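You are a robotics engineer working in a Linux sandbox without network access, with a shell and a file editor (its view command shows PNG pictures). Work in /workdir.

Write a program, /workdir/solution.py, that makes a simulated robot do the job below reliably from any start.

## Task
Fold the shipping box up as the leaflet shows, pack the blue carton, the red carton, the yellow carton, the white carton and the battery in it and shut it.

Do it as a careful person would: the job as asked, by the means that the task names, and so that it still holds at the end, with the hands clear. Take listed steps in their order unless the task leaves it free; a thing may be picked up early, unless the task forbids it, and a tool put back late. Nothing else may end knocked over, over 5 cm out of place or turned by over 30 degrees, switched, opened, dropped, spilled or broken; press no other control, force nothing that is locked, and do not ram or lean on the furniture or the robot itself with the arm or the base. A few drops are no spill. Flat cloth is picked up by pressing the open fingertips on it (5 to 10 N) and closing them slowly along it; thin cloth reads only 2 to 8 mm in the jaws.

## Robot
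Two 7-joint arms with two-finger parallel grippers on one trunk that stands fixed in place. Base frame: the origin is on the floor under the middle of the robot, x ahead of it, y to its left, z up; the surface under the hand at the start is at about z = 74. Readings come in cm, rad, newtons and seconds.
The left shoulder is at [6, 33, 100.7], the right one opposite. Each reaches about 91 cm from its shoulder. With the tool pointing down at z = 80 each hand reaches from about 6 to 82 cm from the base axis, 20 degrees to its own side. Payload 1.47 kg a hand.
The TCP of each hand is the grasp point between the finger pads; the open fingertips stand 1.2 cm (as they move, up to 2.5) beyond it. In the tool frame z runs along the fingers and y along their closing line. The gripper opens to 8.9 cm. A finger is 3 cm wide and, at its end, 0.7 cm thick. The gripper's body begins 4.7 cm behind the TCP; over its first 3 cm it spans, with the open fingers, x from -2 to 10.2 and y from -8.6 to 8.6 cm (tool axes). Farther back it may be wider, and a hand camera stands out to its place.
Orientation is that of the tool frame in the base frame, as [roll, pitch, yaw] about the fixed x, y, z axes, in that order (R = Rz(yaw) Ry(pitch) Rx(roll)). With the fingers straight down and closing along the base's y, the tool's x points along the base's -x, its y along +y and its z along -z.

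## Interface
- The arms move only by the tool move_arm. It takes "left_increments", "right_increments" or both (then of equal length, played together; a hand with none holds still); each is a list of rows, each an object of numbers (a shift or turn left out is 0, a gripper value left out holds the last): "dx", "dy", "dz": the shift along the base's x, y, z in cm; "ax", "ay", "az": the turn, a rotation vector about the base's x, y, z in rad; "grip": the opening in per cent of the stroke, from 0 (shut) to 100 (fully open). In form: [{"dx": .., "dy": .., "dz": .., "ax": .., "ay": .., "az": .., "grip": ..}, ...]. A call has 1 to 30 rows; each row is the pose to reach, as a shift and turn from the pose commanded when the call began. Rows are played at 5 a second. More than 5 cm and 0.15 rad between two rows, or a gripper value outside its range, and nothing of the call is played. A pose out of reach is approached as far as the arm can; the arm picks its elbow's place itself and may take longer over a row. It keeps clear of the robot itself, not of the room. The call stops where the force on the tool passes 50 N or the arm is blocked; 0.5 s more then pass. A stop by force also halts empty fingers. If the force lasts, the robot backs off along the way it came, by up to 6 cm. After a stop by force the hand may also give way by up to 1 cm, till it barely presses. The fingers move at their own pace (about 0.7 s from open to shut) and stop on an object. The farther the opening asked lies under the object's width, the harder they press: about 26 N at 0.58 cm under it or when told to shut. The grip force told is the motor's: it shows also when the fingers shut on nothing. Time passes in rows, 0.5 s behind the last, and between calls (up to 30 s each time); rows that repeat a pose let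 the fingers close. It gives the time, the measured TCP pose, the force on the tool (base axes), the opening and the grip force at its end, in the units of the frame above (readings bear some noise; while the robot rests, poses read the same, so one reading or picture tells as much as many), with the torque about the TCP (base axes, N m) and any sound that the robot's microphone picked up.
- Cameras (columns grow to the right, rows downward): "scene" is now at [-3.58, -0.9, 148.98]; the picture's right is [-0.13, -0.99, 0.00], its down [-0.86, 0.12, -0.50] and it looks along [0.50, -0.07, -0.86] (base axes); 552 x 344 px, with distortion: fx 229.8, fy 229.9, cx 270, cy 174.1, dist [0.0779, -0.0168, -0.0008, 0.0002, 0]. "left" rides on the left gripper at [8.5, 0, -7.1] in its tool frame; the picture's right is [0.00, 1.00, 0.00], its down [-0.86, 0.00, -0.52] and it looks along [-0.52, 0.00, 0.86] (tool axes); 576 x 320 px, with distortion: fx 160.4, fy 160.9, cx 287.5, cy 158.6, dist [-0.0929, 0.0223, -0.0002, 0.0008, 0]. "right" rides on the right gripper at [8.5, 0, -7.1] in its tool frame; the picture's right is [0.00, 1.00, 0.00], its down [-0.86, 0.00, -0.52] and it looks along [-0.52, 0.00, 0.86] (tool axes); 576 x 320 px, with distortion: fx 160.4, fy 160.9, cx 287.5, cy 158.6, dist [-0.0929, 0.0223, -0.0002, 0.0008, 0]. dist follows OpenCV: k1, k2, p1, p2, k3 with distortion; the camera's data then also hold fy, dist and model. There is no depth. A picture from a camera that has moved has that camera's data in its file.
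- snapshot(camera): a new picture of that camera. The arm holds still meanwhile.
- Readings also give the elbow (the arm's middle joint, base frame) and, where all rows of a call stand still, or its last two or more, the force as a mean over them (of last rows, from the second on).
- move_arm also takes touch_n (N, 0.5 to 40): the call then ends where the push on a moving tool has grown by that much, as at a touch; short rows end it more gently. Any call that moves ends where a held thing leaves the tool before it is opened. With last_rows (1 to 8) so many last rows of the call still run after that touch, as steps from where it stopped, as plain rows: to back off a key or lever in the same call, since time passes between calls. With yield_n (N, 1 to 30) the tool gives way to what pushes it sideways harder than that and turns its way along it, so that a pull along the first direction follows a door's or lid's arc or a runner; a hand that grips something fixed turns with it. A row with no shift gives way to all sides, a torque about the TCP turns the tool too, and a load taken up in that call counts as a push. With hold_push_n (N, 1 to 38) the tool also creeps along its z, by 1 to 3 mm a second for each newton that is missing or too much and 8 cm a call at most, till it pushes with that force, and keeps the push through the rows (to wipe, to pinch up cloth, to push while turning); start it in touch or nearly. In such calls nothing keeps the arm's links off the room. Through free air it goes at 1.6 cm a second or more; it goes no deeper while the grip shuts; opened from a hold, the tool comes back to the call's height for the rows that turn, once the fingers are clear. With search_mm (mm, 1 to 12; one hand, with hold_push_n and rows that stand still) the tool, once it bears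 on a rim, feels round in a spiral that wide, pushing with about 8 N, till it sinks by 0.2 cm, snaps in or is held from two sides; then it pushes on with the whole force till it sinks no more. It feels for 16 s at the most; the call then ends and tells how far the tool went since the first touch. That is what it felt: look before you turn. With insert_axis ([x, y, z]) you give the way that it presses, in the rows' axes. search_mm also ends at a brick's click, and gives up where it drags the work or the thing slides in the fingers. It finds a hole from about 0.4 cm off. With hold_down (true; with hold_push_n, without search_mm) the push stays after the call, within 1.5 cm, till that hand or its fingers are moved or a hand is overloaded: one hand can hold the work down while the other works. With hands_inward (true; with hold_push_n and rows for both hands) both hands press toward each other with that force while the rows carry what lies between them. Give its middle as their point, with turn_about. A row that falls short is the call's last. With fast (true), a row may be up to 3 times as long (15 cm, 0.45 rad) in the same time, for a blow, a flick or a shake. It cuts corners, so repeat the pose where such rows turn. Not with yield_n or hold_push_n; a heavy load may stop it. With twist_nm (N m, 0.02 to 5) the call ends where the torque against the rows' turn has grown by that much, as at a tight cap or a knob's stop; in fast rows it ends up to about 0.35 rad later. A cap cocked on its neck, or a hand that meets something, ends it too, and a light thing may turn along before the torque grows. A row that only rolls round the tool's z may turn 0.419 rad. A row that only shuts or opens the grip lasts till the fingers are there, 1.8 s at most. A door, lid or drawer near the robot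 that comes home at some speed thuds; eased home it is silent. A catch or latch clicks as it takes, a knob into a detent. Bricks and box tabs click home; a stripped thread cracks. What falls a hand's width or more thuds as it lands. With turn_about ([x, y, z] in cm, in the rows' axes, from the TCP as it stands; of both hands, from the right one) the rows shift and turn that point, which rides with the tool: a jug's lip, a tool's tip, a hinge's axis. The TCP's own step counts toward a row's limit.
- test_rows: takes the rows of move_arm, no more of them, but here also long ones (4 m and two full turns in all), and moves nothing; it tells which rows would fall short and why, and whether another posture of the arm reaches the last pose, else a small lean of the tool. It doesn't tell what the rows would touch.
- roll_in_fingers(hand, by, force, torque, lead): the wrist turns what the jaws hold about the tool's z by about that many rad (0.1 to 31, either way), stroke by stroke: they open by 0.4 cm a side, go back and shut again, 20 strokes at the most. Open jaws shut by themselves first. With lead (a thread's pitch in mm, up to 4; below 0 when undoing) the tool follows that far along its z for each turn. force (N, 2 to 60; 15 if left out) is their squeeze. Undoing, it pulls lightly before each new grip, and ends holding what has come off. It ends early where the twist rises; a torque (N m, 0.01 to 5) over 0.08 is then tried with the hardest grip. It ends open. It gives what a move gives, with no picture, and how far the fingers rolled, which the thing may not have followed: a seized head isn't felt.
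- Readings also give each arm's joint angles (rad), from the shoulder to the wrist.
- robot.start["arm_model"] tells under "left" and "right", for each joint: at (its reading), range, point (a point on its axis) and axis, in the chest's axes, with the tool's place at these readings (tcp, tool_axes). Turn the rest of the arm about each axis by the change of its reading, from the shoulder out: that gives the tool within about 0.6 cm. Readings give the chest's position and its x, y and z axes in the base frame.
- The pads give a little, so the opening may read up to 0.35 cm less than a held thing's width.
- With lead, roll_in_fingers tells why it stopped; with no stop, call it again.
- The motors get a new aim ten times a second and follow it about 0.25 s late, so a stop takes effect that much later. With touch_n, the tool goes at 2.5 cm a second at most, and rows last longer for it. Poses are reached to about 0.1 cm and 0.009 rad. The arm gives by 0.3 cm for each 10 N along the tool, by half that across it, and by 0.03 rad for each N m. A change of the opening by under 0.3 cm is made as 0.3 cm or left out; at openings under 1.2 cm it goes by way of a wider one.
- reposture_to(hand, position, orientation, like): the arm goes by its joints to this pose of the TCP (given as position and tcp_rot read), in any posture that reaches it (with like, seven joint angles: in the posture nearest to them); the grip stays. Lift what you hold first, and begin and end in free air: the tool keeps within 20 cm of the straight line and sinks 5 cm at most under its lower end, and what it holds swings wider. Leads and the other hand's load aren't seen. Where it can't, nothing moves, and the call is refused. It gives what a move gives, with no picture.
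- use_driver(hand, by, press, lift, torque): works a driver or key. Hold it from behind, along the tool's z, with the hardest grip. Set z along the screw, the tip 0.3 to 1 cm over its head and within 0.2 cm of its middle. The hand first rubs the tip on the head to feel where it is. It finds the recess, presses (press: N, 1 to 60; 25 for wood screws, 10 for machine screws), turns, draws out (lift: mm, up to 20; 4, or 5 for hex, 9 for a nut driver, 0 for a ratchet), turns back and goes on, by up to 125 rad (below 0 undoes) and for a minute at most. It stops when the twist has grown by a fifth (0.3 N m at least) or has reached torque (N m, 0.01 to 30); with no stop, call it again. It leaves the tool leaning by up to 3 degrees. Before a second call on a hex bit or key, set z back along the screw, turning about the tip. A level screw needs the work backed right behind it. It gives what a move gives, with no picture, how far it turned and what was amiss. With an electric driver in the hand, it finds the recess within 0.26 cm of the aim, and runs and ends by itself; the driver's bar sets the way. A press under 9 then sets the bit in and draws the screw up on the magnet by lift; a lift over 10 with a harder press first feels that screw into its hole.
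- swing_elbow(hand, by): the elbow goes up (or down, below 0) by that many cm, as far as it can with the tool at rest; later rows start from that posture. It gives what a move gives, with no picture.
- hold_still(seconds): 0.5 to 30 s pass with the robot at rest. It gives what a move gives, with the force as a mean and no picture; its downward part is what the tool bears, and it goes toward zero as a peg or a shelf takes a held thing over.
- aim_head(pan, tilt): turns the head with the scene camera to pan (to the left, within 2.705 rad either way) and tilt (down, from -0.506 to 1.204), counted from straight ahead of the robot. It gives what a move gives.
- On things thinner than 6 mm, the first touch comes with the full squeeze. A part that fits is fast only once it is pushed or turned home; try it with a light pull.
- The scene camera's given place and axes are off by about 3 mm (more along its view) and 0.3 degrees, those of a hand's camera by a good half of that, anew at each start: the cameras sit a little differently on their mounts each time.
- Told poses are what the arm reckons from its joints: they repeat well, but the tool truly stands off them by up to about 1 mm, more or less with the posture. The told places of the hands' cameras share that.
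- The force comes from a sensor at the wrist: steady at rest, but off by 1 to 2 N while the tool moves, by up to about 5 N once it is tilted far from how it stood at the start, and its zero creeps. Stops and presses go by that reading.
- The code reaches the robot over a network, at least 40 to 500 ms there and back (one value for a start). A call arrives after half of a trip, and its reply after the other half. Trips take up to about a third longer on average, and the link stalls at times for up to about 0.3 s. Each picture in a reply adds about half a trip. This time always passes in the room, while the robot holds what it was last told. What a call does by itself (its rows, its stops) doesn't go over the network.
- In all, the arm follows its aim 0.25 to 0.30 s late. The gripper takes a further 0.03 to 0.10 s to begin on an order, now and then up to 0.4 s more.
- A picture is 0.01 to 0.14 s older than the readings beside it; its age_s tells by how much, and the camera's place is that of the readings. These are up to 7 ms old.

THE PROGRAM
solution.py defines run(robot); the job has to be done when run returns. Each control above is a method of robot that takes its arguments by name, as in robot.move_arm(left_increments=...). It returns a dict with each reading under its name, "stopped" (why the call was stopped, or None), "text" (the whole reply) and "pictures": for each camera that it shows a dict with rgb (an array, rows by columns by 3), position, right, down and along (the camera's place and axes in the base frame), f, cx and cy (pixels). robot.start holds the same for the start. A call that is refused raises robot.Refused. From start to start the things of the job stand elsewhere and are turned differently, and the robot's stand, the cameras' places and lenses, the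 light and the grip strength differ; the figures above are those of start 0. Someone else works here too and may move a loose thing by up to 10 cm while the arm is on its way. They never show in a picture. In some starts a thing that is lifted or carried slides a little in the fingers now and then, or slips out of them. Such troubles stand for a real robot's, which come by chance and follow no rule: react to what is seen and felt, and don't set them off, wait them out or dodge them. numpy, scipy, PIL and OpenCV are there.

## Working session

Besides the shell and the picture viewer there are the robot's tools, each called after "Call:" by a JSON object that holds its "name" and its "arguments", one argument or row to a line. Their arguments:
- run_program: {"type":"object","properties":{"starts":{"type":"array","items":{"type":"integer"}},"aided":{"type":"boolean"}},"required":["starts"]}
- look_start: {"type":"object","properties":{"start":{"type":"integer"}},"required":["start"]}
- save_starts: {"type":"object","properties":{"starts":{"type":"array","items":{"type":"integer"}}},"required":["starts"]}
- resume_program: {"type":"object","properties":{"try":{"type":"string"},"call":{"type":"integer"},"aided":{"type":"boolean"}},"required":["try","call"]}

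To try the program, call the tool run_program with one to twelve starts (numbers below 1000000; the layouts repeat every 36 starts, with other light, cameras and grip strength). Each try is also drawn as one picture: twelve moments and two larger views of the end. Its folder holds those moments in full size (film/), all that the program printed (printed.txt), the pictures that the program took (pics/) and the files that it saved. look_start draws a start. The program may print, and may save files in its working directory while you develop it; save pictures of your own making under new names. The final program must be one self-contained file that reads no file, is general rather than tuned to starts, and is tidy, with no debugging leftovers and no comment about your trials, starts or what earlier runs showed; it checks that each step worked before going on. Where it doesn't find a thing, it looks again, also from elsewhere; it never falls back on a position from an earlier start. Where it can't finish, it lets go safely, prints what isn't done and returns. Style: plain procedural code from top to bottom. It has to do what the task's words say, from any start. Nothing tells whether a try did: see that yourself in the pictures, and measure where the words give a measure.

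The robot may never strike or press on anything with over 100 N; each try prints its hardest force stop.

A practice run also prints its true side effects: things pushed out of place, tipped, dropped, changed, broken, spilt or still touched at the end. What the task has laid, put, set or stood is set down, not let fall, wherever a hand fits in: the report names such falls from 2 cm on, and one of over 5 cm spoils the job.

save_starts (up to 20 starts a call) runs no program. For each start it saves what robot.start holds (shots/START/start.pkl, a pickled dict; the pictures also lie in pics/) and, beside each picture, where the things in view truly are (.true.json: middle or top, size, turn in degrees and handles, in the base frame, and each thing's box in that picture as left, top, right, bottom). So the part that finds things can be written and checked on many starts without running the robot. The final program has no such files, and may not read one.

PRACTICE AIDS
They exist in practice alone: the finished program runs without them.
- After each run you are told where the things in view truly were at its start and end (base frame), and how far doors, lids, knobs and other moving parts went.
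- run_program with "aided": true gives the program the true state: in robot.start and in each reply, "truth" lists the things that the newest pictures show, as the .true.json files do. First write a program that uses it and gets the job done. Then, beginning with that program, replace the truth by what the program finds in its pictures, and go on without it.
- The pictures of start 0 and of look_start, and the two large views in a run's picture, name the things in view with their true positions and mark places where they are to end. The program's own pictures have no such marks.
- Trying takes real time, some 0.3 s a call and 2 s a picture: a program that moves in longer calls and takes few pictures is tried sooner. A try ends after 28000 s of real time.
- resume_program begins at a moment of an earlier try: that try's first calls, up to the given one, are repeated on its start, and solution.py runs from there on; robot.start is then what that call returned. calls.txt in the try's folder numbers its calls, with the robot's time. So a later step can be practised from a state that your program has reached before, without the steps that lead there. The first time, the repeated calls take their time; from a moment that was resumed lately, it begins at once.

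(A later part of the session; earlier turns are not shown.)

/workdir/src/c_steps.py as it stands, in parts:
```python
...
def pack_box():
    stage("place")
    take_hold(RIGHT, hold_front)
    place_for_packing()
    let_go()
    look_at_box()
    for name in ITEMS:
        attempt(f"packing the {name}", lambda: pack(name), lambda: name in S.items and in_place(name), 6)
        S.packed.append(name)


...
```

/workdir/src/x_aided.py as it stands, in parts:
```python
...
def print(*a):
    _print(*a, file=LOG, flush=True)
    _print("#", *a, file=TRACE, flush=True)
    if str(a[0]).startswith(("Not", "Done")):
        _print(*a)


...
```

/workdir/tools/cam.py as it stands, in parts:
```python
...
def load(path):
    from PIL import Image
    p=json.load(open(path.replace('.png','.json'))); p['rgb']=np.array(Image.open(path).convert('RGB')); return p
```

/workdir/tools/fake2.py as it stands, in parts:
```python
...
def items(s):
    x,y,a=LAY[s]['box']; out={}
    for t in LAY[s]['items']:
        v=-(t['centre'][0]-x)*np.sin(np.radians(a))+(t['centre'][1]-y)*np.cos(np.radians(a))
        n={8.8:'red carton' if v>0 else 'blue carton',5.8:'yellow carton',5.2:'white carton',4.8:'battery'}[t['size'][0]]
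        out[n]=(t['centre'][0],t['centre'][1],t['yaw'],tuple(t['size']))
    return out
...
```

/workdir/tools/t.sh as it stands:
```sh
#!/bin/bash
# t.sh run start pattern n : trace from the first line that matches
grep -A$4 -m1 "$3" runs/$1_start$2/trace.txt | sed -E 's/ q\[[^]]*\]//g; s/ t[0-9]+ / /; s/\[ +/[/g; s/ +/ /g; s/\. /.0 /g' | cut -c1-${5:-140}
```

Call:
{"name": "run_program", "arguments": {
  "starts": [16,7,32,9,25,4],
  "aided": true
}}

```text
start 16: the program ran to its end; ended at 585 s after 334 calls; force stops 0; side effects: none; picture: runs/056_start16/film.png
truly, at the start (base frame, cm): shipping box middle [61.1, -19.6, 74.1], turned -98.0 degrees; carton middle [47.2, -36.5, 75.0], turned -163.0 degrees; shipping box inside top [61.3, -19.6, 74.3], turned -98.0 degrees; carton middle [58.4, 5.7, 75.0], turned -1.0 degrees; carton middle [64.0, -38.1, 74.9], turned -13.0 degrees; carton middle [62.8, 16.4, 75.0], turned -34.0 degrees; battery middle [72.4, 9.0, 74.8], turned -35.0 degrees; shipping box inner wall middle [46.2, -17.5, 74.1], turned to 0.0 degrees (shut 90.0, open 0.0); shipping box right front ear middle [49.8, -29.7, 74.1], turned to -0.0 degrees (shut 90.0, open 0.0); shipping box wall top middle [48.9, -17.9, 74.1], turned to -0.0 degrees (shut 90.0, open 0.0); shipping box front wall middle [51.6, -18.3, 74.1], turned to -0.0 degrees (shut 90.0, open 0.0); shipping box left front ear middle [53.1, -6.8, 74.1], turned to -0.0 degrees (shut 90.0, open 0.0); polish bottle middle [49.2, 27.0, 78.4], turned -90.0 degrees; shipping box right side middle [59.5, -31.1, 74.1], turned to 0.0 degrees (shut 90.0, open 0.0); pick tin middle [42.2, 30.5, 75.4], turned -90.0 degrees; shipping box left side middle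 [62.7, -8.1, 74.1], turned to 0.0 degrees (shut 90.0, open 0.0)
truly, at the end (base frame, cm): shipping box inside top [45.8, -7.8, 74.3], turned -90.0 degrees; shipping box left lid wing middle [45.8, 1.0, 77.1], turned to 87.7 degrees (shut 90.0, open 0.0); shipping box right lid wing middle [45.7, -16.5, 77.1], turned to 87.8 degrees (shut 90.0, open 0.0); shipping box left side middle [45.7, 1.4, 76.6], turned to 89.2 degrees (shut 90.0, open 0.0); shipping box right side middle [45.6, -16.9, 76.6], turned to 89.8 degrees (shut 90.0, open 0.0); polish bottle middle [49.2, 27.0, 78.4], turned -90.0 degrees; pick tin middle [42.2, 30.5, 75.4], turned -90.0 degrees; shipping box lid middle [46.1, -7.8, 78.9], turned to 89.8 degrees (shut 90.0, open 0.0); oil bottle middle [49.2, 33.5, 77.8], turned -90.0 degrees; shipping box wall top middle [38.8, -7.7, 79.0], turned to 79.9 degrees (shut 90.0, open 0.0); shipping box inner wall middle [39.2, -7.7, 76.7], turned to 99.1 degrees (shut 90.0, open 0.0); shipping box back wall middle [52.8, -7.8, 76.6], turned to 90.6 degrees (shut 90.0, open 0.0); shipping box front wall middle [38.4, -7.7, 76.6], turned to 89.5 degrees (shut 90.0, open 0.0); fret eraser middle [42.2, 38.5, 75.5], turned 0.0 degrees; duster middle [64.8, 31.1, 76.0], its own corners [[58.4, 38.3, 76.8], [63.5, 30.3, 74.1], [61.8, 26.0, 75.9], [70.0, 39.0, 74.1]], 26% lying open; lube bottle middle [49.2, 39.5, 77.0], turned -90.0 degrees
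truly, parts that move: shipping box inner wall turns from 90 (shut) to 0 (open) degrees: 0 at the start, 0 to 124.7 on the way, 99.1 at the end; shipping box right front ear turns from 90 (shut) to 0 (open) degrees: -0 at the start, -1.3 to 166 on the way, 89.6 at the end; shipping box wall top turns from 90 (shut) to 0 (open) degrees: -0 at the start, -0 to 89.4 on the way, 79.9 at the end; shipping box front wall turns from 90 (shut) to 0 (open) degrees: -0 at the start, -0 to 91.1 on the way, 89.5 at the end; shipping box left front ear turns from 90 (shut) to 0 (open) degrees: -0 at the start, -1.6 to 168.5 on the way, 89.6 at the end; shipping box right side turns from 90 (shut) to 0 (open) degrees: 0 at the start, 0 to 134.9 on the way, 89.8 at the end; shipping box left side turns from 90 (shut) to 0 (open) degrees: 0 at the start, 0 to 135.1 on the way, 89.2 at the end; shipping box left back ear turns from 90 (shut) to 0 (open) degrees: 0 at the start, -1.6 to 165.4 on the way, 94.2 at the end

start 7: the program ran to its end; ended at 438 s after 200 calls; force stops 0; side effects: none; picture: runs/056_start7/film.png
truly, at the start (base frame, cm): shipping box middle [49.6, 9.2, 74.1], turned -61.0 degrees; carton middle [41.6, -10.6, 75.0], turned 95.0 degrees; shipping box inside top [49.8, 9.3, 74.3], turned -61.0 degrees; carton middle [53.6, 40.9, 75.0], turned 24.0 degrees; carton middle [55.4, -10.4, 74.9], turned -123.0 degrees; carton middle [50.1, 32.5, 75.0], turned 30.0 degrees; battery middle [39.6, 32.9, 74.8], turned -67.0 degrees; shipping box right front ear middle [46.6, -5.6, 74.1], turned to -0.0 degrees (shut 90.0, open 0.0); shipping box right side middle [55.2, -0.9, 74.1], turned to 0.0 degrees (shut 90.0, open 0.0);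 shipping box front wall middle [41.2, 4.6, 74.1], turned to -0.0 degrees (shut 90.0, open 0.0); shipping box wall top middle [38.8, 3.3, 74.1], turned to -0.0 degrees (shut 90.0, open 0.0); shipping box inner wall middle [36.5, 2.0, 74.1], turned to 0.0 degrees (shut 90.0, open 0.0); polish bottle middle [44.2, 47.0, 78.4], turned -90.0 degrees; shipping box right back ear middle [63.5, 3.7, 74.1], turned to 0.0 degrees (shut 90.0, open 0.0); shipping box back wall middle [58.0, 13.8, 74.1], turned to -0.0 degrees (shut 90.0, open 0.0); shipping box left front ear middle [35.5, 14.7, 74.1], turned to -0.0 degrees (shut 90.0, open 0.0)
truly, at the end (base frame, cm): shipping box middle [45.2, 6.8, 74.1], turned -110.0 degrees; carton middle [41.7, -11.0, 75.0], turned 96.0 degrees; shipping box inside top [45.4, 6.7, 74.3], turned -110.0 degrees; carton middle [53.6, 40.9, 75.0], turned 24.0 degrees; carton middle [55.4, -10.4, 74.9], turned -123.0 degrees; carton middle [43.8, 26.9, 75.0], turned 33.0 degrees; battery middle [39.6, 32.9, 74.8], turned -67.0 degrees; shipping box right lid wing middle [56.6, -8.5, 82.0], turned to 1.0 degrees (shut 90.0, open 0.0); shipping box left side middle [48.4, 15.4, 76.6], turned to 89.4 degrees (shut 90.0, open 0.0); shipping box right side middle [42.1, -1.8, 76.6], turned to 90.4 degrees (shut 90.0, open 0.0); shipping box right back ear middle [49.2, -1.5, 76.5], turned to 95.8 degrees (shut 90.0, open 0.0); shipping box lid flap middle [64.2, -0.1, 88.1], turned to 61.9 degrees (shut 90.0, open 0.0); shipping box lid middle [60.0, 1.4, 81.8], turned to -0.8 degrees (shut 90.0, open 0.0); shipping box wall top middle [38.8, 9.1, 79.0], turned to 77.1 degrees (shut 90.0, open 0.0); polish bottle middle [44.2, 47.0, 78.4],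 turned -90.0 degrees; shipping box left back ear middle [53.6, 10.6, 76.6], turned to 94.9 degrees (shut 90.0, open 0.0)
truly, parts that move: shipping box right front ear turns from 90 (shut) to 0 (open) degrees: -0 at the start, -0.6 to 166 on the way, 89.6 at the end; shipping box right side turns from 90 (shut) to 0 (open) degrees: 0 at the start, 0 to 134.5 on the way, 90.4 at the end; shipping box front wall turns from 90 (shut) to 0 (open) degrees: -0 at the start, -0 to 91.2 on the way, 89.6 at the end; shipping box wall top turns from 90 (shut) to 0 (open) degrees: -0 at the start, -0 to 86.4 on the way, 77.1 at the end; shipping box inner wall turns from 90 (shut) to 0 (open) degrees: 0 at the start, 0 to 125 on the way, 101.9 at the end; shipping box right back ear turns from 90 (shut) to 0 (open) degrees: 0 at the start, -0.6 to 167.2 on the way, 95.8 at the end; shipping box back wall turns from 90 (shut) to 0 (open) degrees: -0 at the start, -1.6 to 43 on the way, 42.4 at the end; shipping box left front ear turns from 90 (shut) to 0 (open) degrees: -0 at the start, -1.1 to 166.1 on the way, 89.6 at the end
Not finished: gave up at folding the right wing.

start 32: the program ran to its end; ended at 667 s after 316 calls; force stops 0; side effects: none; picture: runs/056_start32/film.png
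truly, at the start (base frame, cm): shipping box middle [45.2, -9.6, 74.1], turned -75.0 degrees; carton middle [52.3, -27.6, 75.0], turned 83.0 degrees; shipping box inside top [45.3, -9.5, 74.3], turned -75.0 degrees; carton middle [34.5, 16.2, 75.0], turned -21.0 degrees; carton middle [67.7, -31.6, 74.9], turned 130.0 degrees; carton middle [45.7, 11.2, 75.0], turned -62.0 degrees; battery middle [48.6, 19.4, 74.8], turned -135.0 degrees; shipping box left back ear middle [51.2, 4.1, 74.1], turned to 0.0 degrees (shut 90.0, open 0.0); shipping box left side middle [42.1, 1.6, 74.1], turned to 0.0 degrees (shut 90.0, open 0.0); polish bottle middle [39.2, 32.0, 78.4], turned -90.0 degrees; shipping box right front ear middle [38.8, -23.3, 74.1], turned to -0.0 degrees (shut 90.0, open 0.0); shipping box right side middle [48.2, -20.7, 74.1], turned to 0.0 degrees (shut 90.0, open 0.0); shipping box left lid wing middle [60.6, 5.6, 74.1], turned to 0.0 degrees (shut 90.0, open 0.0); shipping box left front ear middle [32.7, -1.0, 74.1], turned to -0.0 degrees (shut 90.0, open 0.0); shipping box front wall middle [35.9, -12.1, 74.1], turned to -0.0 degrees (shut 90.0, open 0.0); oil bottle middle [39.2, 38.5, 77.8], turned -90.0 degrees
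truly, at the end (base frame, cm): shipping box inside top [41.9, -0.1, 74.3], turned -91.0 degrees; polish bottle middle [39.2, 32.0, 78.4], turned -90.0 degrees; shipping box left lid wing middle [42.1, 8.6, 77.0], turned to 87.7 degrees (shut 90.0, open 0.0); shipping box right lid wing middle [41.8, -8.9, 77.0], turned to 87.7 degrees (shut 90.0, open 0.0); shipping box left side middle [41.9, 9.0, 76.6], turned to 89.6 degrees (shut 90.0, open 0.0); shipping box right side middle [41.6, -9.3, 76.6], turned to 89.5 degrees (shut 90.0, open 0.0); oil bottle middle [39.2, 38.5, 77.8], turned -90.0 degrees; pick tin middle [32.2, 35.5, 75.4], turned -90.0 degrees; shipping box lid middle [42.2, -0.2, 78.8], turned to 90.8 degrees (shut 90.0, open 0.0); shipping box wall top middle [34.9, 0.0, 79.0], turned to 77.4 degrees (shut 90.0, open 0.0); duster middle [54.8, 36.1, 76.0], its own corners [[48.4, 43.3, 76.8], [53.5, 35.3, 74.1], [51.8, 30.9, 75.9], [60.0, 44.0, 74.1]], 26% lying open; shipping box inner wall middle [35.3, 0.0, 76.7], turned to 101.6 degrees (shut 90.0, open 0.0); shipping box back wall middle [48.9, -0.3, 76.6], turned to 90.5 degrees (shut 90.0, open 0.0); shipping box front wall middle [34.6, 0.0, 76.6], turned to 89.6 degrees (shut 90.0, open 0.0); lube bottle middle [39.2, 44.5, 77.0], turned -90.0 degrees; fret eraser middle [32.2, 43.5, 75.5], turned 0.0 degrees
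truly, parts that move: shipping box left back ear turns from 90 (shut) to 0 (open) degrees: 0 at the start, -0.5 to 165.9 on the way, 95.4 at the end; shipping box left side turns from 90 (shut) to 0 (open) degrees: 0 at the start, 0 to 134.4 on the way, 89.6 at the end; shipping box right front ear turns from 90 (shut) to 0 (open) degrees: -0 at the start, -1.8 to 166 on the way, 89.6 at the end; shipping box right side turns from 90 (shut) to 0 (open) degrees: 0 at the start, 0 to 135.2 on the way, 89.5 at the end; shipping box left lid wing turns from 90 (shut) to 0 (open) degrees: 0 at the start, 0 to 103.2 on the way, 87.7 at the end; shipping box left front ear turns from 90 (shut) to 0 (open) degrees: -0 at the start, -0.5 to 166.6 on the way, 89.6 at the end; shipping box front wall turns from 90 (shut) to 0 (open) degrees: -0 at the start, -0 to 91.3 on the way, 89.6 at the end; shipping box back wall turns from 90 (shut) to 0 (open) degrees: -0 at the start, -1.4 to 90.7 on the way, 90.5 at the end

start 9: the program ran to its end; ended at 423 s after 203 calls; force stops 0; side effects: none; picture: runs/056_start9/film.png
truly, at the start (base frame, cm): shipping box middle [56.4, 6.2, 74.1], turned -110.0 degrees; carton middle [82.9, -14.2, 75.0], turned -161.0 degrees; shipping box inside top [56.5, 6.2, 74.3], turned -110.0 degrees; carton middle [53.8, 28.4, 75.0], turned 128.0 degrees; carton middle [69.8, -17.3, 74.9], turned -58.0 degrees; carton middle [49.7, 36.7, 75.0], turned 21.0 degrees; battery middle [66.1, 23.1, 74.8], turned 52.0 degrees; shipping box inner wall middle [42.3, 11.4, 74.1], turned to 0.0 degrees (shut 90.0, open 0.0); shipping box left front ear middle [51.2, 20.4, 74.1], turned to -0.0 degrees (shut 90.0, open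 0.0); shipping box wall top middle [44.8, 10.5, 74.1], turned to -0.0 degrees (shut 90.0, open 0.0); shipping box front wall middle [47.4, 9.5, 74.1], turned to -0.0 degrees (shut 90.0, open 0.0); polish bottle middle [49.2, 42.0, 78.4], turned -90.0 degrees; shipping box left side middle [60.3, 17.1, 74.1], turned to 0.0 degrees (shut 90.0, open 0.0); pick tin middle [42.2, 45.5, 75.4], turned -90.0 degrees; shipping box right front ear middle [43.3, -1.3, 74.1], turned to -0.0 degrees (shut 90.0, open 0.0); oil bottle middle [49.2, 48.5, 77.8], turned -90.0 degrees
truly, at the end (base frame, cm): shipping box middle [45.7, 0.2, 74.1], turned -110.0 degrees; carton middle [82.9, -14.2, 75.0], turned -161.0 degrees; shipping box inside top [45.9, 0.1, 74.3], turned -110.0 degrees; carton middle [53.8, 28.4, 75.0], turned 128.0 degrees; carton middle [69.8, -17.3, 74.9], turned -58.0 degrees; carton middle [49.7, 36.7, 75.0], turned 21.0 degrees; battery middle [66.1, 23.1, 74.8], turned 52.0 degrees; shipping box right lid wing middle [57.1, -15.1, 82.0], turned to 0.9 degrees (shut 90.0, open 0.0); shipping box left side middle [48.9, 8.8, 76.6], turned to 90.1 degrees (shut 90.0, open 0.0); shipping box right side middle [42.6, -8.4, 76.6], turned to 91.0 degrees (shut 90.0, open 0.0); shipping box right back ear middle [49.7, -8.1, 76.5], turned to 94.5 degrees (shut 90.0, open 0.0); shipping box lid flap middle [64.7, -6.7, 88.2], turned to 61.0 degrees (shut 90.0, open 0.0); shipping box lid middle [60.5, -5.2, 81.8], turned to -0.7 degrees (shut 90.0, open 0.0); shipping box wall top middle [39.3, 2.5, 79.0], turned to 79.4 degrees (shut 90.0, open 0.0); shipping box left back ear middle [54.1, 4.0, 76.5], turned to 94.4 degrees (shut 90.0, open 0.0); shipping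 box inner wall middle [39.6, 2.4, 76.7], turned to 99.6 degrees (shut 90.0, open 0.0)
truly, parts that move: shipping box inner wall turns from 90 (shut) to 0 (open) degrees: 0 at the start, 0 to 134.8 on the way, 99.6 at the end; shipping box left front ear turns from 90 (shut) to 0 (open) degrees: -0 at the start, -2.4 to 166.8 on the way, 89.6 at the end; shipping box wall top turns from 90 (shut) to 0 (open) degrees: -0 at the start, -0 to 89.6 on the way, 79.4 at the end; shipping box front wall turns from 90 (shut) to 0 (open) degrees: -0 at the start, -0 to 91.2 on the way, 89.5 at the end; shipping box left side turns from 90 (shut) to 0 (open) degrees: 0 at the start, 0 to 135.6 on the way, 90.1 at the end; shipping box right front ear turns from 90 (shut) to 0 (open) degrees: -0 at the start, -0.1 to 166 on the way, 89.6 at the end; shipping box left back ear turns from 90 (shut) to 0 (open) degrees: 0 at the start, -2.3 to 165.1 on the way, 94.4 at the end; shipping box right back ear turns from 90 (shut) to 0 (open) degrees: 0 at the start, -0.2 to 167.5 on the way, 94.5 at the end
Not finished: gave up at folding the right wing.

start 25: the program ran to its end; ended at 581 s after 318 calls; force stops 0; side effects: none; picture: runs/056_start25/film.png
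truly, at the start (base frame, cm): shipping box middle [51.0, -5.0, 74.1], turned -129.0 degrees; carton middle [42.9, -26.2, 75.0], turned -157.0 degrees; shipping box inside top [51.1, -5.1, 74.3], turned -129.0 degrees; carton middle [56.3, 17.3, 75.0], turned -71.0 degrees; carton middle [65.5, -37.3, 74.9], turned -112.0 degrees; carton middle [66.7, 11.2, 75.0], turned -55.0 degrees; battery middle [40.5, 22.6, 74.8], turned -14.0 degrees; shipping box right back ear middle [51.0, -19.9, 74.1], turned to 0.0 degrees (shut 90.0, open 0.0); polish bottle middle [44.2, 32.0, 78.4], turned -90.0 degrees; shipping box right side middle [43.6, -13.9, 74.1], turned to 0.0 degrees (shut 90.0, open 0.0); shipping box left front ear middle [50.8, 10.2, 74.1], turned to -0.0 degrees (shut 90.0, open 0.0); shipping box inner wall middle [39.4, 4.6, 74.1], turned to 0.0 degrees (shut 90.0, open 0.0); shipping box wall top middle [41.5, 2.9, 74.1], turned to -0.0 degrees (shut 90.0, open 0.0); shipping box right lid wing middle [58.9, -25.1, 74.1], turned to 0.0 degrees (shut 90.0, open 0.0); shipping box front wall middle [43.6, 1.1, 74.1], turned to -0.0 degrees (shut 90.0, open 0.0); shipping box right front ear middle [36.1, -7.7, 74.1], turned to -0.0 degrees (shut 90.0, open 0.0)
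truly, at the end (base frame, cm): shipping box inside top [42.1, 0.3, 74.3], turned -91.0 degrees; polish bottle middle [44.2, 32.0, 78.4], turned -90.0 degrees; shipping box left lid wing middle [42.3, 9.0, 77.0], turned to 87.7 degrees (shut 90.0, open 0.0); shipping box left side middle [42.1, 9.5, 76.6], turned to 89.4 degrees (shut 90.0, open 0.0); shipping box right lid wing middle [42.0, -8.5, 77.0], turned to 87.7 degrees (shut 90.0, open 0.0); shipping box right side middle [41.7, -8.9, 76.6], turned to 89.4 degrees (shut 90.0, open 0.0); pick tin middle [37.2, 35.5, 75.4], turned -90.0 degrees; oil bottle middle [44.2, 38.5, 77.8], turned -90.0 degrees; shipping box lid middle [42.4, 0.3, 78.8], turned to 90.9 degrees (shut 90.0, open 0.0); shipping box wall top middle [35.1, 0.4, 79.0], turned to 77.0 degrees (shut 90.0, open 0.0); shipping box inner wall middle [35.5, 0.4, 76.7], turned to 102.0 degrees (shut 90.0, open 0.0); shipping box back wall middle [49.1, 0.1, 76.6], turned to 90.5 degrees (shut 90.0, open 0.0); shipping box front wall middle [34.8, 0.4, 76.6], turned to 89.6 degrees (shut 90.0, open 0.0); lube bottle middle [44.2, 44.5, 77.0], turned -90.0 degrees; duster middle [59.8, 36.1, 76.0], its own corners [[53.4, 43.3, 76.8], [58.5, 35.3, 74.1], [56.8, 30.9, 75.9], [65.0, 44.0, 74.1]], 26% lying open; fret eraser middle [37.2, 43.5, 75.5], turned 0.0 degrees
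truly, parts that move: shipping box right back ear turns from 90 (shut) to 0 (open) degrees: 0 at the start, -0.8 to 165.6 on the way, 95.2 at the end; shipping box right side turns from 90 (shut) to 0 (open) degrees: 0 at the start, 0 to 134.6 on the way, 89.4 at the end; shipping box left front ear turns from 90 (shut) to 0 (open) degrees: -0 at the start, -0.1 to 166.5 on the way, 89.6 at the end; shipping box inner wall turns from 90 (shut) to 0 (open) degrees: 0 at the start, 0 to 124.3 on the way, 102 at the end; shipping box wall top turns from 90 (shut) to 0 (open) degrees: -0 at the start, -0 to 86.8 on the way, 77 at the end; shipping box right lid wing turns from 90 (shut) to 0 (open) degrees: 0 at the start, 0 to 103.8 on the way, 87.7 at the end; shipping box front wall turns from 90 (shut) to 0 (open) degrees: -0 at the start, -0 to 91.3 on the way, 89.6 at the end; shipping box right front ear turns from 90 (shut) to 0 (open) degrees: -0 at the start, -0.9 to 166.1 on the way, 89.6 at the end

start 4: the program ran to its end; ended at 656 s after 333 calls; force stops 0; side effects: none; picture: runs/056_start4/film.png
truly, at the start (base frame, cm): shipping box middle [50.5, 5.5, 74.1], turned -96.0 degrees; carton middle [39.4, -18.0, 75.0], turned 141.0 degrees; shipping box inside top [50.7, 5.5, 74.3], turned -96.0 degrees; carton middle [46.9, 24.8, 75.0], turned 111.0 degrees; carton middle [54.6, -16.5, 74.9], turned 132.0 degrees; carton middle [62.0, 25.3, 75.0], turned -123.0 degrees; battery middle [72.9, 24.0, 74.8], turned -154.0 degrees; shipping box right side middle [49.3, -6.0, 74.1], turned to 0.0 degrees (shut 90.0, open 0.0); shipping box right front ear middle [39.6, -5.0, 74.1], turned to -0.0 degrees (shut 90.0, open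 0.0); shipping box right back ear middle [58.8, -6.9, 74.1], turned to 0.0 degrees (shut 90.0, open 0.0); polish bottle middle [39.2, 37.0, 78.4], turned -90.0 degrees; shipping box left front ear middle [42.0, 18.0, 74.1], turned to -0.0 degrees (shut 90.0, open 0.0); shipping box front wall middle [41.0, 6.5, 74.1], turned to -0.0 degrees (shut 90.0, open 0.0); shipping box left side middle [51.7, 17.0, 74.1], turned to 0.0 degrees (shut 90.0, open 0.0); shipping box wall top middle [38.2, 6.8, 74.1], turned to -0.0 degrees (shut 90.0, open 0.0); shipping box inner wall middle [35.6, 7.1, 74.1], turned to 0.0 degrees (shut 90.0, open 0.0)
truly, at the end (base frame, cm): shipping box inside top [42.5, 0.0, 74.3], turned -90.0 degrees; shipping box left lid wing middle [42.6, 8.8, 76.9], turned to 87.7 degrees (shut 90.0, open 0.0); shipping box left side middle [42.4, 9.2, 76.6], turned to 89.5 degrees (shut 90.0, open 0.0); shipping box right lid wing middle [42.5, -8.8, 76.9], turned to 87.8 degrees (shut 90.0, open 0.0); shipping box right side middle [42.3, -9.2, 76.6], turned to 89.8 degrees (shut 90.0, open 0.0); polish bottle middle [39.2, 37.0, 78.4], turned -90.0 degrees; shipping box lid middle [42.8, 0.0, 78.7], turned to 91.2 degrees (shut 90.0, open 0.0); shipping box wall top middle [35.5, 0.1, 79.0], turned to 78.4 degrees (shut 90.0, open 0.0); shipping box inner wall middle [35.9, 0.1, 76.7], turned to 100.6 degrees (shut 90.0, open 0.0); shipping box back wall middle [49.5, -0.1, 76.6], turned to 90.7 degrees (shut 90.0, open 0.0); shipping box front wall middle [35.2, 0.1, 76.6], turned to 89.5 degrees (shut 90.0, open 0.0); oil bottle middle [39.2, 43.5, 77.8], turned -90.0 degrees; pick tin middle [32.2, 40.5, 75.4], turned -90.0 degrees; duster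 middle [54.8, 41.1, 76.0], its own corners [[48.4, 48.3, 76.8], [53.5, 40.3, 74.1], [51.8, 35.9, 75.9], [60.0, 49.0, 74.1]], 26% lying open; lube bottle middle [39.2, 49.5, 77.0], turned -90.0 degrees; fret eraser middle [32.2, 48.5, 75.5], turned 0.0 degrees
truly, parts that move: shipping box right side turns from 90 (shut) to 0 (open) degrees: 0 at the start, 0 to 134.3 on the way, 89.8 at the end; shipping box right front ear turns from 90 (shut) to 0 (open) degrees: -0 at the start, -0.4 to 166.8 on the way, 89.6 at the end; shipping box right back ear turns from 90 (shut) to 0 (open) degrees: 0 at the start, -0.4 to 165.9 on the way, 95.2 at the end; shipping box left front ear turns from 90 (shut) to 0 (open) degrees: -0 at the start, -1.9 to 166.3 on the way, 89.6 at the end; shipping box front wall turns from 90 (shut) to 0 (open) degrees: -0 at the start, -0 to 91.4 on the way, 89.5 at the end; shipping box left side turns from 90 (shut) to 0 (open) degrees: 0 at the start, 0 to 135.3 on the way, 89.5 at the end; shipping box wall top turns from 90 (shut) to 0 (open) degrees: -0 at the start, -0 to 89.1 on the way, 78.4 at the end; shipping box inner wall turns from 90 (shut) to 0 (open) degrees: 0 at the start, 0 to 126.4 on the way, 100.6 at the end
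```

```bash
cd /workdir; for s in 7 9; do echo "--- $s"; grep -v "^   box" runs/056_start$s/log.txt | cut -c1-170 | tail -32; done
```

```text
--- 7
== survey  (call 0, t=0)
dict_keys(['blue carton', 'red carton', 'yellow carton', 'white carton', 'battery'])
== folding up the right side  (call 6, t=12)
== folding up the left side  (call 25, t=52)
      q l4:2.5..2.8
== folding in the left front ear  (call 46, t=98)
      q l4:2.4..2.9
== folding in the right front ear  (call 55, t=120)
== raising the front wall  (call 72, t=152)
      q r6:0.0..0.7
== locking the front wall  (call 91, t=189)
   NOTE c94 fold_front: stopped in row 9 (right hand): the held thing left the tool
   NOTE c100 seat_tabs: heard: click, click
      q l4:2.3..2.7
== folding in the left back ear  (call 108, t=227)
== folding in the right back ear  (call 127, t=259)
      q l4:2.6..2.8 l6:0.1..0.6
== raising the back wall  (call 144, t=294)
      q l5:1.1..2.9 l6:-0.0..0.9 l7:-3.1..-2.5
== folding the lid's flap  (call 155, t=320)
== folding the right wing  (call 163, t=343)
folding the right wing: the card is not between the fingers
== folding the right wing  (call 172, t=370)
folding the right wing: the card is not between the fingers
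== folding the right wing  (call 186, t=404)
folding the right wing: the card is not between the fingers
Not finished: gave up at folding the right wing.
--- 9
== survey  (call 0, t=0)
dict_keys(['blue carton', 'red carton', 'yellow carton', 'white carton', 'battery'])
== folding up the left side  (call 6, t=10)
== folding up the right side  (call 25, t=49)
      q r6:0.1..0.6
== folding in the right front ear  (call 47, t=94)
== folding in the left front ear  (call 56, t=113)
== raising the front wall  (call 73, t=144)
== locking the front wall  (call 92, t=179)
   NOTE c103 seat_tabs: heard: click, click
      q r6:-0.0..0.8
== folding in the left back ear  (call 111, t=221)
      q r6:-0.0..0.2
== folding in the right back ear  (call 130, t=250)
== raising the back wall  (call 148, t=286)
      q l7:-3.0..-2.3
== folding the lid's flap  (call 159, t=308)
== folding the right wing  (call 167, t=335)
folding the right wing: the card is not between the fingers
== folding the right wing  (call 175, t=358)
folding the right wing: the card is not between the fingers
== folding the right wing  (call 189, t=390)
folding the right wing: the card is not between the fingers
Not finished: gave up at folding the right wing.
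```

```bash
cd /workdir; for s in 16 32 25 4; do echo "--- $s"; grep -v "^   box\| at \[" runs/056_start$s/log.txt | cut -c1-150 | sed -E 's/^== (.*)  \(call.*/[\1]/' | tr '\n' ' ' | sed -E 's/ +/ /g; s/folding (up |in )?(the )?//g; s/packing the //g'; echo; done
```

```text
--- 16
[survey] dict_keys(['blue carton', 'red carton', 'yellow carton', 'white carton', 'battery']) [left side] [left side] [right side] [right front ear] [left front ear] [raising the front wall] [locking the front wall] NOTE c115 seat_tabs: heard: click, click [left back ear] [right back ear] [raising the back wall] q l6:-0.1..0.4 [lid's flap] [right wing] q r1:0.7..2.9 [left wing] q r4:2.5..2.8 r6:-0.0..0.6 [place] q r4:2.6..2.7 [blue carton] q r4:2.4..2.8 [red carton] [yellow carton] [white carton] [battery] [square] q r4:2.6..2.7 [lowering the wings into the box] [tucking in the flap] 
--- 32
[survey] dict_keys(['blue carton', 'red carton', 'yellow carton', 'white carton', 'battery']) [right side] [left side] q l6:-0.0..0.7 [left front ear] [right front ear] NOTE c67 fold_ear: stopped in row 17 (right hand): the held thing left the tool q r4:2.3..2.8 [raising the front wall] q r4:2.5..3.0 [locking the front wall] NOTE c102 seat_tabs: heard: click, click q l6:0.1..0.7 r4:2.5..2.8 r6:0.1..0.8 [left back ear] [right back ear] q r4:2.1..2.7 [raising the back wall] q l4:2.4..2.7 l6:-0.4..0.4 r4:2.2..2.7 [lid's flap] q r4:1.8..2.7 [right wing] q r4:2.1..2.7 [left wing] q l1:-2.2..3.1 r4:2.6..2.9 r6:-0.1..0.6 [place] [blue carton] [red carton] q l4:1.9..3.1 [yellow carton] [white carton] q l4:1.8..2.7 [battery] q l4:1.5..2.7 [square] q r4:2.6..2.7 [lowering the wings into the box] [tucking in the flap] 
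--- 25
[survey] dict_keys(['blue carton', 'red carton', 'yellow carton', 'white carton', 'battery']) [left side] [right side] q r4:2.4..2.8 [right front ear] NOTE c49 fold_ear: stopped in row 17 (right hand): the held thing left the tool [left front ear] NOTE c67 fold_ear: stopped in row 17 (left hand): the held thing left the tool q r6:-0.1..0.5 [raising the front wall] q r6:0.1..0.8 [locking the front wall] NOTE c103 seat_tabs: heard: click, click q r6:0.0..0.7 [left back ear] [right back ear] q r1:0.6..2.8 [raising the back wall] q l7:-3.0..-2.3 [lid's flap] [right wing] [left wing] q l1:0.2..3.1 r1:0.5..2.8 r4:2.5..2.8 r6:-0.1..0.6 [place] q r4:2.6..2.7 [blue carton] q r4:2.3..2.9 [red carton] [yellow carton] [white carton] [battery] q l4:1.4..3.0 [square] q r4:2.7..2.7 [lowering the wings into the box] [tucking in the flap] 
--- 4
[survey] dict_keys(['blue carton', 'red carton', 'yellow carton', 'white carton', 'battery']) q l7:-2.7..0.4 [left side] [right side] [right front ear] [left front ear] NOTE c66 fold_ear: stopped in row 17 (left hand): the held thing left the tool NOTE c67 play: stopped in row 1 (left hand): the held thing left the tool [raising the front wall] q l4:2.3..2.9 l6:-0.1..0.6 [locking the front wall] NOTE c103 seat_tabs: heard: click, click q l6:0.0..0.7 [left back ear] [right back ear] [raising the back wall] q l4:2.5..2.9 l6:-0.3..0.4 [lid's flap] [right wing] [left wing] left wing: the card is not between the fingers q r4:2.4..2.8 [left wing] q l1:0.7..3.1 [place] [blue carton] q r4:1.9..2.9 [red carton] q l4:2.0..2.8 [yellow carton] [white carton] [battery] [square] [lowering the wings into the box] [tucking in the flap] 
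```

View /workdir/runs/056_start32/film.png

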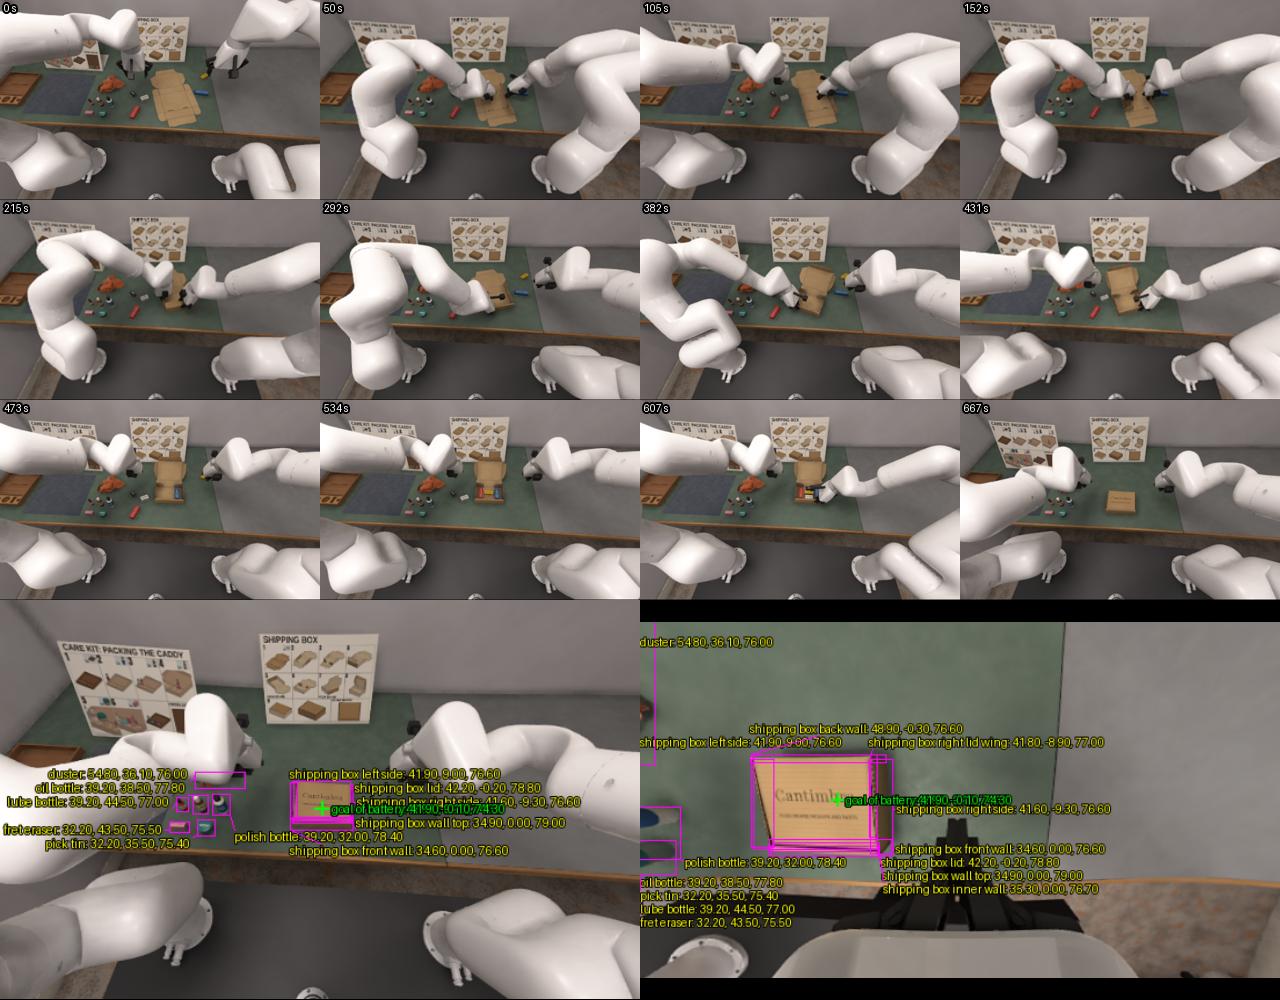

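```bash
cd /workdir; tools/t.sh 056 9 "folding the right wing" 9 170; echo; tools/t.sh 056 7 "folding the right wing" 6 170; echo; tools/t.sh 056 32 "folding the right wing" 10 170; echo;  tools/t.sh 056 4 "folding the left wing" 22 170; grep "box " runs/056_start9/log.txt | tail -7
```

```text
# == folding the right wing (call 167, t=335)
c168 crease/727 [-6.7 4.4 1.9] g0.97 F[-0.0 -0.8 2.3] | [17.0 -9.9 9.3] g0.90 F[0.5 0.1 0.5]
c169 crease/729 [-6.8 4.4 1.9] g0.97 F[-1.2 0.2 2.0 ] | [17.3 -18.8 14.1] g6.98 F[1.0 -0.6 0.8]
# folding the right wing: the card is not between the fingers
c170 back_off/1031 [-6.7 4.4 1.9] g0.97 F[-1.6 -0.4 2.1] | [17.5 -22.1 15.8] g8.89 F[0.8 -0.7 0.5]
c171 back_off/1031 [-6.7 8.2 10.0 ] g2.96 F[-0.6 -0.1 0.0 ] | [17.5 -22.1 15.8] g8.89 F[0.8 -0.5 0.7]
c172 park/249 [-6.2 20.1 17.0 ] g0.00 F[-0.1 -0.3 0.3] | [8.2 -19.5 17.0 ] g0.00 F[-0.4 0.1 0.3]
# box 45.9 0.2 -20 fw=90 wt=83 iw=96 bw=42 flap=61 ls=90 lfe=90 lbe=94 rs=91 rfe=90 rbe=94
# == folding the right wing (call 175, t=358)
c176 hold_front/416 [-6.9 6.5 6.1] g2.73 F[-0.6 -0.0 -0.1] | [8.2 -19.5 17.0 ] g0.00 F[-0.2 0.3 -0.1]

# == folding the right wing (call 163, t=343)
c164 crease/727 [-6.8 4.3 2.0 ] g0.97 F[-0.1 -0.7 1.5] | [16.9 -9.9 9.4] g0.88 F[1.1 0.5 0.2]
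c165 crease/729 [-6.9 4.4 1.9] g0.97 F[-0.6 -0.2 0.3] | [17.2 -18.8 14.0 ] g6.95 F[1.0 0.6 -0.3]
# folding the right wing: the card is not between the fingers
c166 back_off/1031 [-6.8 4.4 1.9] g0.97 F[-0.5 -0.2 0.2] | [17.3 -22.0 15.8] g8.89 F[1.1 0.3 0.1]
c167 back_off/1031 [-6.8 8.2 10.1] g2.97 F[-0.4 0.3 0.2] | [17.3 -22.0 15.8] g8.89 F[0.9 0.3 0.0 ]
c168 park/249 [-6.3 20.0 17.0 ] g0.00 F[0.0 0.0 0.1] | [8.1 -19.4 17.0 ] g0.00 F[0.6 0.5 -0.3]

# == folding the right wing (call 162, t=361)
c163 crease/727 [-6.8 4.4 1.9] g0.95 F[0.0 0.0 2.1] | [17.1 -9.9 9.0 ] g0.30 F[-0.8 0.1 -1.5]
c164 crease/731 [-6.8 4.5 1.9] g0.95 F[1.2 -1.4 2.0 ] | [16.7 -8.4 9.6] g0.30 F[-0.7 0.7 -0.6]
c165 crease/732 [-6.8 4.5 1.9] g0.95 F[1.1 -1.0 2.0 ] | [16.7 -8.4 9.6] g0.30 F[-0.7 0.7 -0.9]
c166 crease/733 [-6.8 4.5 1.9] g0.95 F[0.4 0.1 -0.3] | [14.9 -13.4 16.2] g3.00 F[0.3 -0.6 -1.0 ]
c167 park/249 [-6.8 4.5 1.9] g0.95 F[-0.2 -0.4 1.4] | [8.1 -19.4 17.0 ] g0.00 F[0.2 -0.6 -0.6]
# box 42.8 -5.1 -20 fw=90 wt=84 iw=96 bw=39 flap=63 ls=91 lfe=90 lbe=96 rs=90 rfe=90 rbe=96 rlw=57
# q r4:2.1..2.7
# == folding the left wing (call 170, t=382)
c171 let_go/446 [-6.8 7.4 8.2] g2.62 F[-0.3 -0.0 -0.5] | [8.1 -19.4 17.0 ] g0.00 F[0.3 -0.4 -0.6]
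c172 park/249 [-6.2 20.1 17.0 ] g0.00 F[-0.2 -0.2 -0.6] | [8.1 -19.4 17.0 ] g0.00 F[0.1 -0.7 -0.6]

# == folding the left wing (call 175, t=369)
c176 let_go/446 [-6.9 7.4 8.0 ] g2.65 F[-0.2 0.2 0.0 ] | [8.1 -19.4 17.0 ] g0.00 F[-1.3 0.1 -1.6]
c177 park/249 [-6.3 20.0 17.0 ] g0.00 F[-0.1 -0.0 0.2] | [8.1 -19.4 17.0 ] g0.00 F[-1.5 -0.0 -1.6]
c178 hold_front/416 [-6.3 20.0 17.0 ] g0.00 F[0.0 -0.1 0.1] | [-6.8 -6.5 6.0 ] g2.65 F[-0.9 0.1 -0.3]
c179 hold_front/417 [-6.3 20.0 17.0 ] g0.00 F[0.1 -0.2 -0.1] | [-6.9 -4.5 1.9] g2.65 F[-1.1 0.8 -0.4]
c180 hold_front/419 [-6.3 20.0 17.0 ] g0.00 F[-0.0 -0.2 -0.1] | [-6.9 -4.5 1.9] g0.97 F[-1.9 0.0 3.6]
# box 43.0 -0.1 -20 fw=90 wt=84 iw=97 bw=41 flap=63 ls=90 lfe=90 lbe=96 rs=91 rfe=90 rbe=95 rlw=57
c184 move_box/461 [-6.3 20.0 17.0 ] g0.00 F[0.0 -0.3 0.0 ] | [-2.4 -7.8 1.9] g0.97 F[-0.9 1.0 2.7]
# box 43.0 -0.1 20 fw=90 wt=84 iw=97 bw=40 flap=63 ls=90 lfe=90 lbe=95 rs=91 rfe=90 rbe=95 rlw=57
c188 crease/727 [17.1 9.9 9.1] g0.87 F[0.0 0.4 0.5] | [-6.8 -4.5 1.9] g0.97 F[-0.2 1.3 4.5]
c189 crease/729 [17.7 18.8 13.8] g6.97 F[0.0 0.0 0.] | [-6.8 -4.5 1.9] g0.97 F[-0.3 1.4 4.6]
# folding the left wing: the card is not between the fingers
c190 back_off/1031 [17.9 22.2 15.6] g8.88 F[-0.1 -0.1 0.1] | [-6.8 -4.5 1.9] g0.97 F[0.1 1.5 4.4]
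c191 back_off/1031 [17.9 22.2 15.6] g8.88 F[0.1 0.1 0.0 ] | [-6.9 -8.2 10.0 ] g2.97 F[-0.1 1.1 0.0 ]
c192 park/249 [8.1 19.3 16.9] g0.00 F[-0.0 -0.1 -0.1] | [-6.3 -20.0 17.0 ] g0.00 F[-1.3 0.7 -1.5]
# box 43.0 -0.1 20 fw=90 wt=82 iw=97 bw=40 flap=62 ls=90 lfe=90 lbe=95 rs=91 rfe=90 rbe=95 rlw=57
# q r4:2.4..2.8
# == folding the left wing (call 195, t=414)
c196 hold_front/416 [8.1 19.4 16.9] g0.00 F[0.1 -0.1 0.2] | [-6.8 -6.4 6.1] g2.65 F[-0.1 1.0 0.1]
c197 hold_front/417 [8.1 19.4 16.9] g0.00 F[0.1 -0.1 0.1] | [-6.8 -4.5 1.9] g2.65 F[0.1 0.9 0.0 ]
c198 hold_front/419 [8.1 19.4 16.9] g0.00 F[0.0 -0.2 0.1] | [-6.8 -4.4 1.9] g0.97 F[0.4 1.1 0.2]
# box 43.1 -0.1 20 fw=90 wt=82 iw=99 bw=42 flap=62 ls=90 lfe=90 lbe=95 rs=91 rfe=90 rbe=95 rlw=57
c202 crease/727 [16.9 10.0 9.4] g0.32 F[-0.1 0.3 0.1] | [-6.8 -4.4 1.9] g0.97 F[0.2 1.5 2.8]
   box 45.9 0.2 -20 fw=90 wt=85 iw=96 bw=42 ls=90 lfe=90 lbe=94 rs=91 rfe=90 rbe=95
   box 45.9 0.2 -20 fw=90 wt=84 iw=96 bw=42 flap=63 ls=90 lfe=90 lbe=94 rs=91 rfe=90 rbe=95
   box 45.9 0.2 -20 fw=90 wt=83 iw=96 bw=42 flap=61 ls=90 lfe=90 lbe=94 rs=91 rfe=90 rbe=94
   box 45.8 0.2 -20 fw=90 wt=83 iw=98 bw=42 flap=61 ls=90 lfe=90 lbe=94 rs=91 rfe=90 rbe=94
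   box 45.8 0.1 -20 fw=90 wt=81 iw=98 bw=42 flap=61 ls=90 lfe=90 lbe=94 rs=91 rfe=90 rbe=94
   box 45.7 0.2 -20 fw=90 wt=81 iw=99 bw=42 flap=61 ls=90 lfe=90 lbe=94 rs=91 rfe=90 rbe=94
   box 45.7 0.2 -20 fw=90 wt=79 iw=100 bw=42 flap=61 ls=90 lfe=90 lbe=94 rs=91 rfe=90 rbe=94
```

```bash
cd /workdir; head -12 runs/056_start16/log.txt | cut -c1-120; tools/t.sh 056 16 "folding up the left side" 16 150; cat > tools/moves.py <<'E'
import sys,glob,pickle,numpy as np
for d in sys.argv[1:]:
    last={}
    for f in sorted(glob.glob(d+'/look*.pkl')):
        L=pickle.load(open(f,'rb'))
        for n,v in L['items'].items():
            if n in last and np.hypot(v[0]-last[n][0],v[1]-last[n][1])>0.6 and n not in L['tag']: print(d[5:],f[-7:-4],L['tag'],n,np.round(last[n][:3],1),np.round(v[:3],1))
            last[n]=v
E
python tools/moves.py runs/056*
```

```text
== survey  (call 0, t=0)
   box 61.1 -19.6 -8 
dict_keys(['blue carton', 'red carton', 'yellow carton', 'white carton', 'battery'])
== folding up the left side  (call 6, t=10)
   box 61.2 -19.6 -8 
   box 61.2 -19.8 -8 ls=9
== folding up the left side  (call 25, t=47)
   box 61.2 -19.8 -8 ls=79
== folding up the right side  (call 38, t=77)
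   box 61.0 -20.1 -8 ls=79
   box 61.1 -20.0 -8 ls=79 rs=79
== folding in the right front ear  (call 59, t=119)
# == folding up the left side (call 6, t=10)
c7 hold_floor/396 [-2.0 20.9 17.0 ] g0.00 F[-0.2 -0.2 1.1] | [1.5 -1.7 7.0 ] g0.00 F[-0.2 -0.0 0.4]
c8 hold_floor/397 [-2.0 20.9 17.0 ] g0.00 F[-0.0 0.1 1.2] | [1.6 -1.8 0.5] g0.00 F[-0.7 -0.5 2.5]
c9 brace/390 [-2.0 20.9 17.0 ] g0.00 F[-0.1 0.1 1.1] | [1.7 -1.7 0.3] g0.00 F[-9.6 -1.5 26.1]
# box 61.2 -19.6 -8 
c13 brace/390 [-2.1 20.9 17.0 ] g0.00 F[-0.2 -0.2 1.3] | [1.6 -1.8 0.3] g0.00 F[0.8 -1.3 23.3]
c14 lift_side/522 [-0.0 10.0 1.3] g6.00 F[0.0 -0.1 0.0 ] | [1.6 -1.8 0.3] g0.00 F[0.8 -1.3 23.0 ]
c15 lift_side/524 [0.0 11.6 0.3] g6.04 F[-2.5 0.5 4.5] | [1.6 -1.8 0.3] g0.00 F[1.1 -1.0 22.6]
c16 lift_side/526 [0.2 10.8 0.3] g6.16 F[-1.1 7.1 4.8] | [1.6 -1.8 0.3] g0.00 F[0.9 -1.3 23.0 ]
c17 lift_side/528 [0.3 9.9 3.9] g6.28 F[-3.8 14.3 4.2] | [1.6 -1.9 0.3] g0.00 F[-0.1 -3.5 23.1]
c18 lift_side/530 [0.1 11.2 4.4] g6.00 F[-0.9 0.1 -0.3] | [1.6 -1.9 0.3] g0.00 F[-0.4 -3.4 23.6]
c19 fold_side/546 [0.0 6.3 2.8] g0.00 F[-1.4 0.4 -0.1] | [1.6 -2.0 0.3] g0.00 F[-0.2 -3.2 23.1]
c20 fold_side/548 [0.0 6.3 2.8] g0.00 F[-1.2 0.4 -0.1] | [1.6 -1.9 0.3] g0.00 F[-0.1 -3.1 23.4]
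c21 fold_side/549 [-0.0 14.0 9.] g0.00 F[-1.3 0.0 -0.2] | [1.6 -1.9 0.3] g0.00 F[-0.4 -3.3 23.4]
c22 park/249 [-1.9 20.9 17.1] g0.00 F[0.1 0.0 1.1] | [1.6 -1.9 0.3] g0.00 F[-0.4 -3.2 23.5]
# box 61.2 -19.8 -8 ls=9
# == folding up the left side (call 25, t=47)
056_start16 047 square blue carton [  47.   -20.3 -179. ] [  46.8  -13.2 -180. ]
056_start16 047 square red carton [46.8 -9.5  1. ] [46.7 -2.4  1. ]
056_start16 047 square yellow carton [ 47.6 -14.8  92. ] [47.5 -7.8 91. ]
056_start16 047 square white carton [ 43.8 -14.9 -88. ] [ 43.6  -7.8 -89. ]
056_start16 047 square battery [ 51.5 -14.8 -89. ] [ 51.3  -7.8 -89. ]
056_start16 048 lowering the wings into the box red carton [46.7 -2.4  1. ] [46.1 -2.4  1. ]
056_start16 048 lowering the wings into the box yellow carton [47.5 -7.8 91. ] [46.9 -7.8 91. ]
056_start16 048 lowering the wings into the box white carton [ 43.6  -7.8 -89. ] [ 43.   -7.8 -89. ]
056_start25 046 square blue carton [ 48.  -15.1 175. ] [  43.3   -5.2 -180. ]
056_start25 046 square red carton [48.8 -4.4 -4. ] [43.3  5.6  0. ]
056_start25 046 square yellow carton [ 49.2  -9.8 -95. ] [ 44.1   0.2 -91. ]
056_start25 046 square white carton [ 45.2  -9.5 -95. ] [ 40.1   0.3 -90. ]
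056_start25 046 square battery [ 52.9 -10.1 -94. ] [ 47.8   0.3 -90. ]
056_start25 047 lowering the wings into the box blue carton [  43.3   -5.2 -180. ] [  42.6   -5.2 -180. ]
056_start25 047 lowering the wings into the box red carton [43.3  5.6  0. ] [42.5  5.6  0. ]
056_start25 047 lowering the wings into the box yellow carton [ 44.1   0.2 -91. ] [ 43.4   0.2 -90. ]
056_start25 047 lowering the wings into the box white carton [ 40.1   0.3 -90. ] [ 39.3   0.2 -90. ]
056_start25 047 lowering the wings into the box battery [ 47.8   0.3 -90. ] [ 47.1   0.3 -90. ]
056_start32 045 square blue carton [ 50.2 -10.7   0. ] [43.1 -5.7  0. ]
056_start32 045 square red carton [50.   0.3  0. ] [43.   5.3  0. ]
056_start32 045 square yellow carton [ 50.9  -5.2 -90. ] [ 43.9  -0.2 -90. ]
056_start32 045 square white carton [ 46.8  -5.3 -90. ] [ 39.8  -0.2 -90. ]
056_start32 045 square battery [54.6 -5.1 90. ] [47.5 -0.1 90. ]
056_start32 046 lowering the wings into the box blue carton [43.1 -5.7  0. ] [42.4 -5.7  0. ]
056_start32 046 lowering the wings into the box red carton [43.   5.3  0. ] [42.4  5.3  0. ]
056_start32 046 lowering the wings into the box yellow carton [ 43.9  -0.2 -90. ] [ 43.2  -0.3 -90. ]
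056_start32 046 lowering the wings into the box white carton [ 39.8  -0.2 -90. ] [ 39.1  -0.3 -90. ]
056_start32 046 lowering the wings into the box battery [47.5 -0.1 90. ] [46.9 -0.2 90. ]
056_start4 048 square blue carton [ 51.5  -2.3 180. ] [ 43.4  -5.4 180. ]
056_start4 048 square red carton [  51.4    8.4 -180. ] [  43.5    5.4 -180. ]
056_start4 048 square yellow carton [ 51.8   2.9 -90. ] [ 43.8  -0.1 -90. ]
056_start4 048 square white carton [48.4  3.2 90. ] [40.4  0.1 90. ]
056_start4 048 square battery [56.1  3.  90. ] [48.1 -0.1 90. ]
056_start4 049 lowering the wings into the box blue carton [ 43.4  -5.4 180. ] [ 42.8  -5.4 180. ]
056_start4 049 lowering the wings into the box red carton [  43.5    5.4 -180. ] [  42.8    5.4 -180. ]
056_start4 049 lowering the wings into the box white carton [40.4  0.1 90. ] [39.8  0.2 90. ]
056_start4 049 lowering the wings into the box battery [48.1 -0.1 90. ] [47.5  0.  90. ]
056_start7 015 folding in the left back ear white carton [50.1 32.5 30. ] [43.8 26.9 33. ]
```

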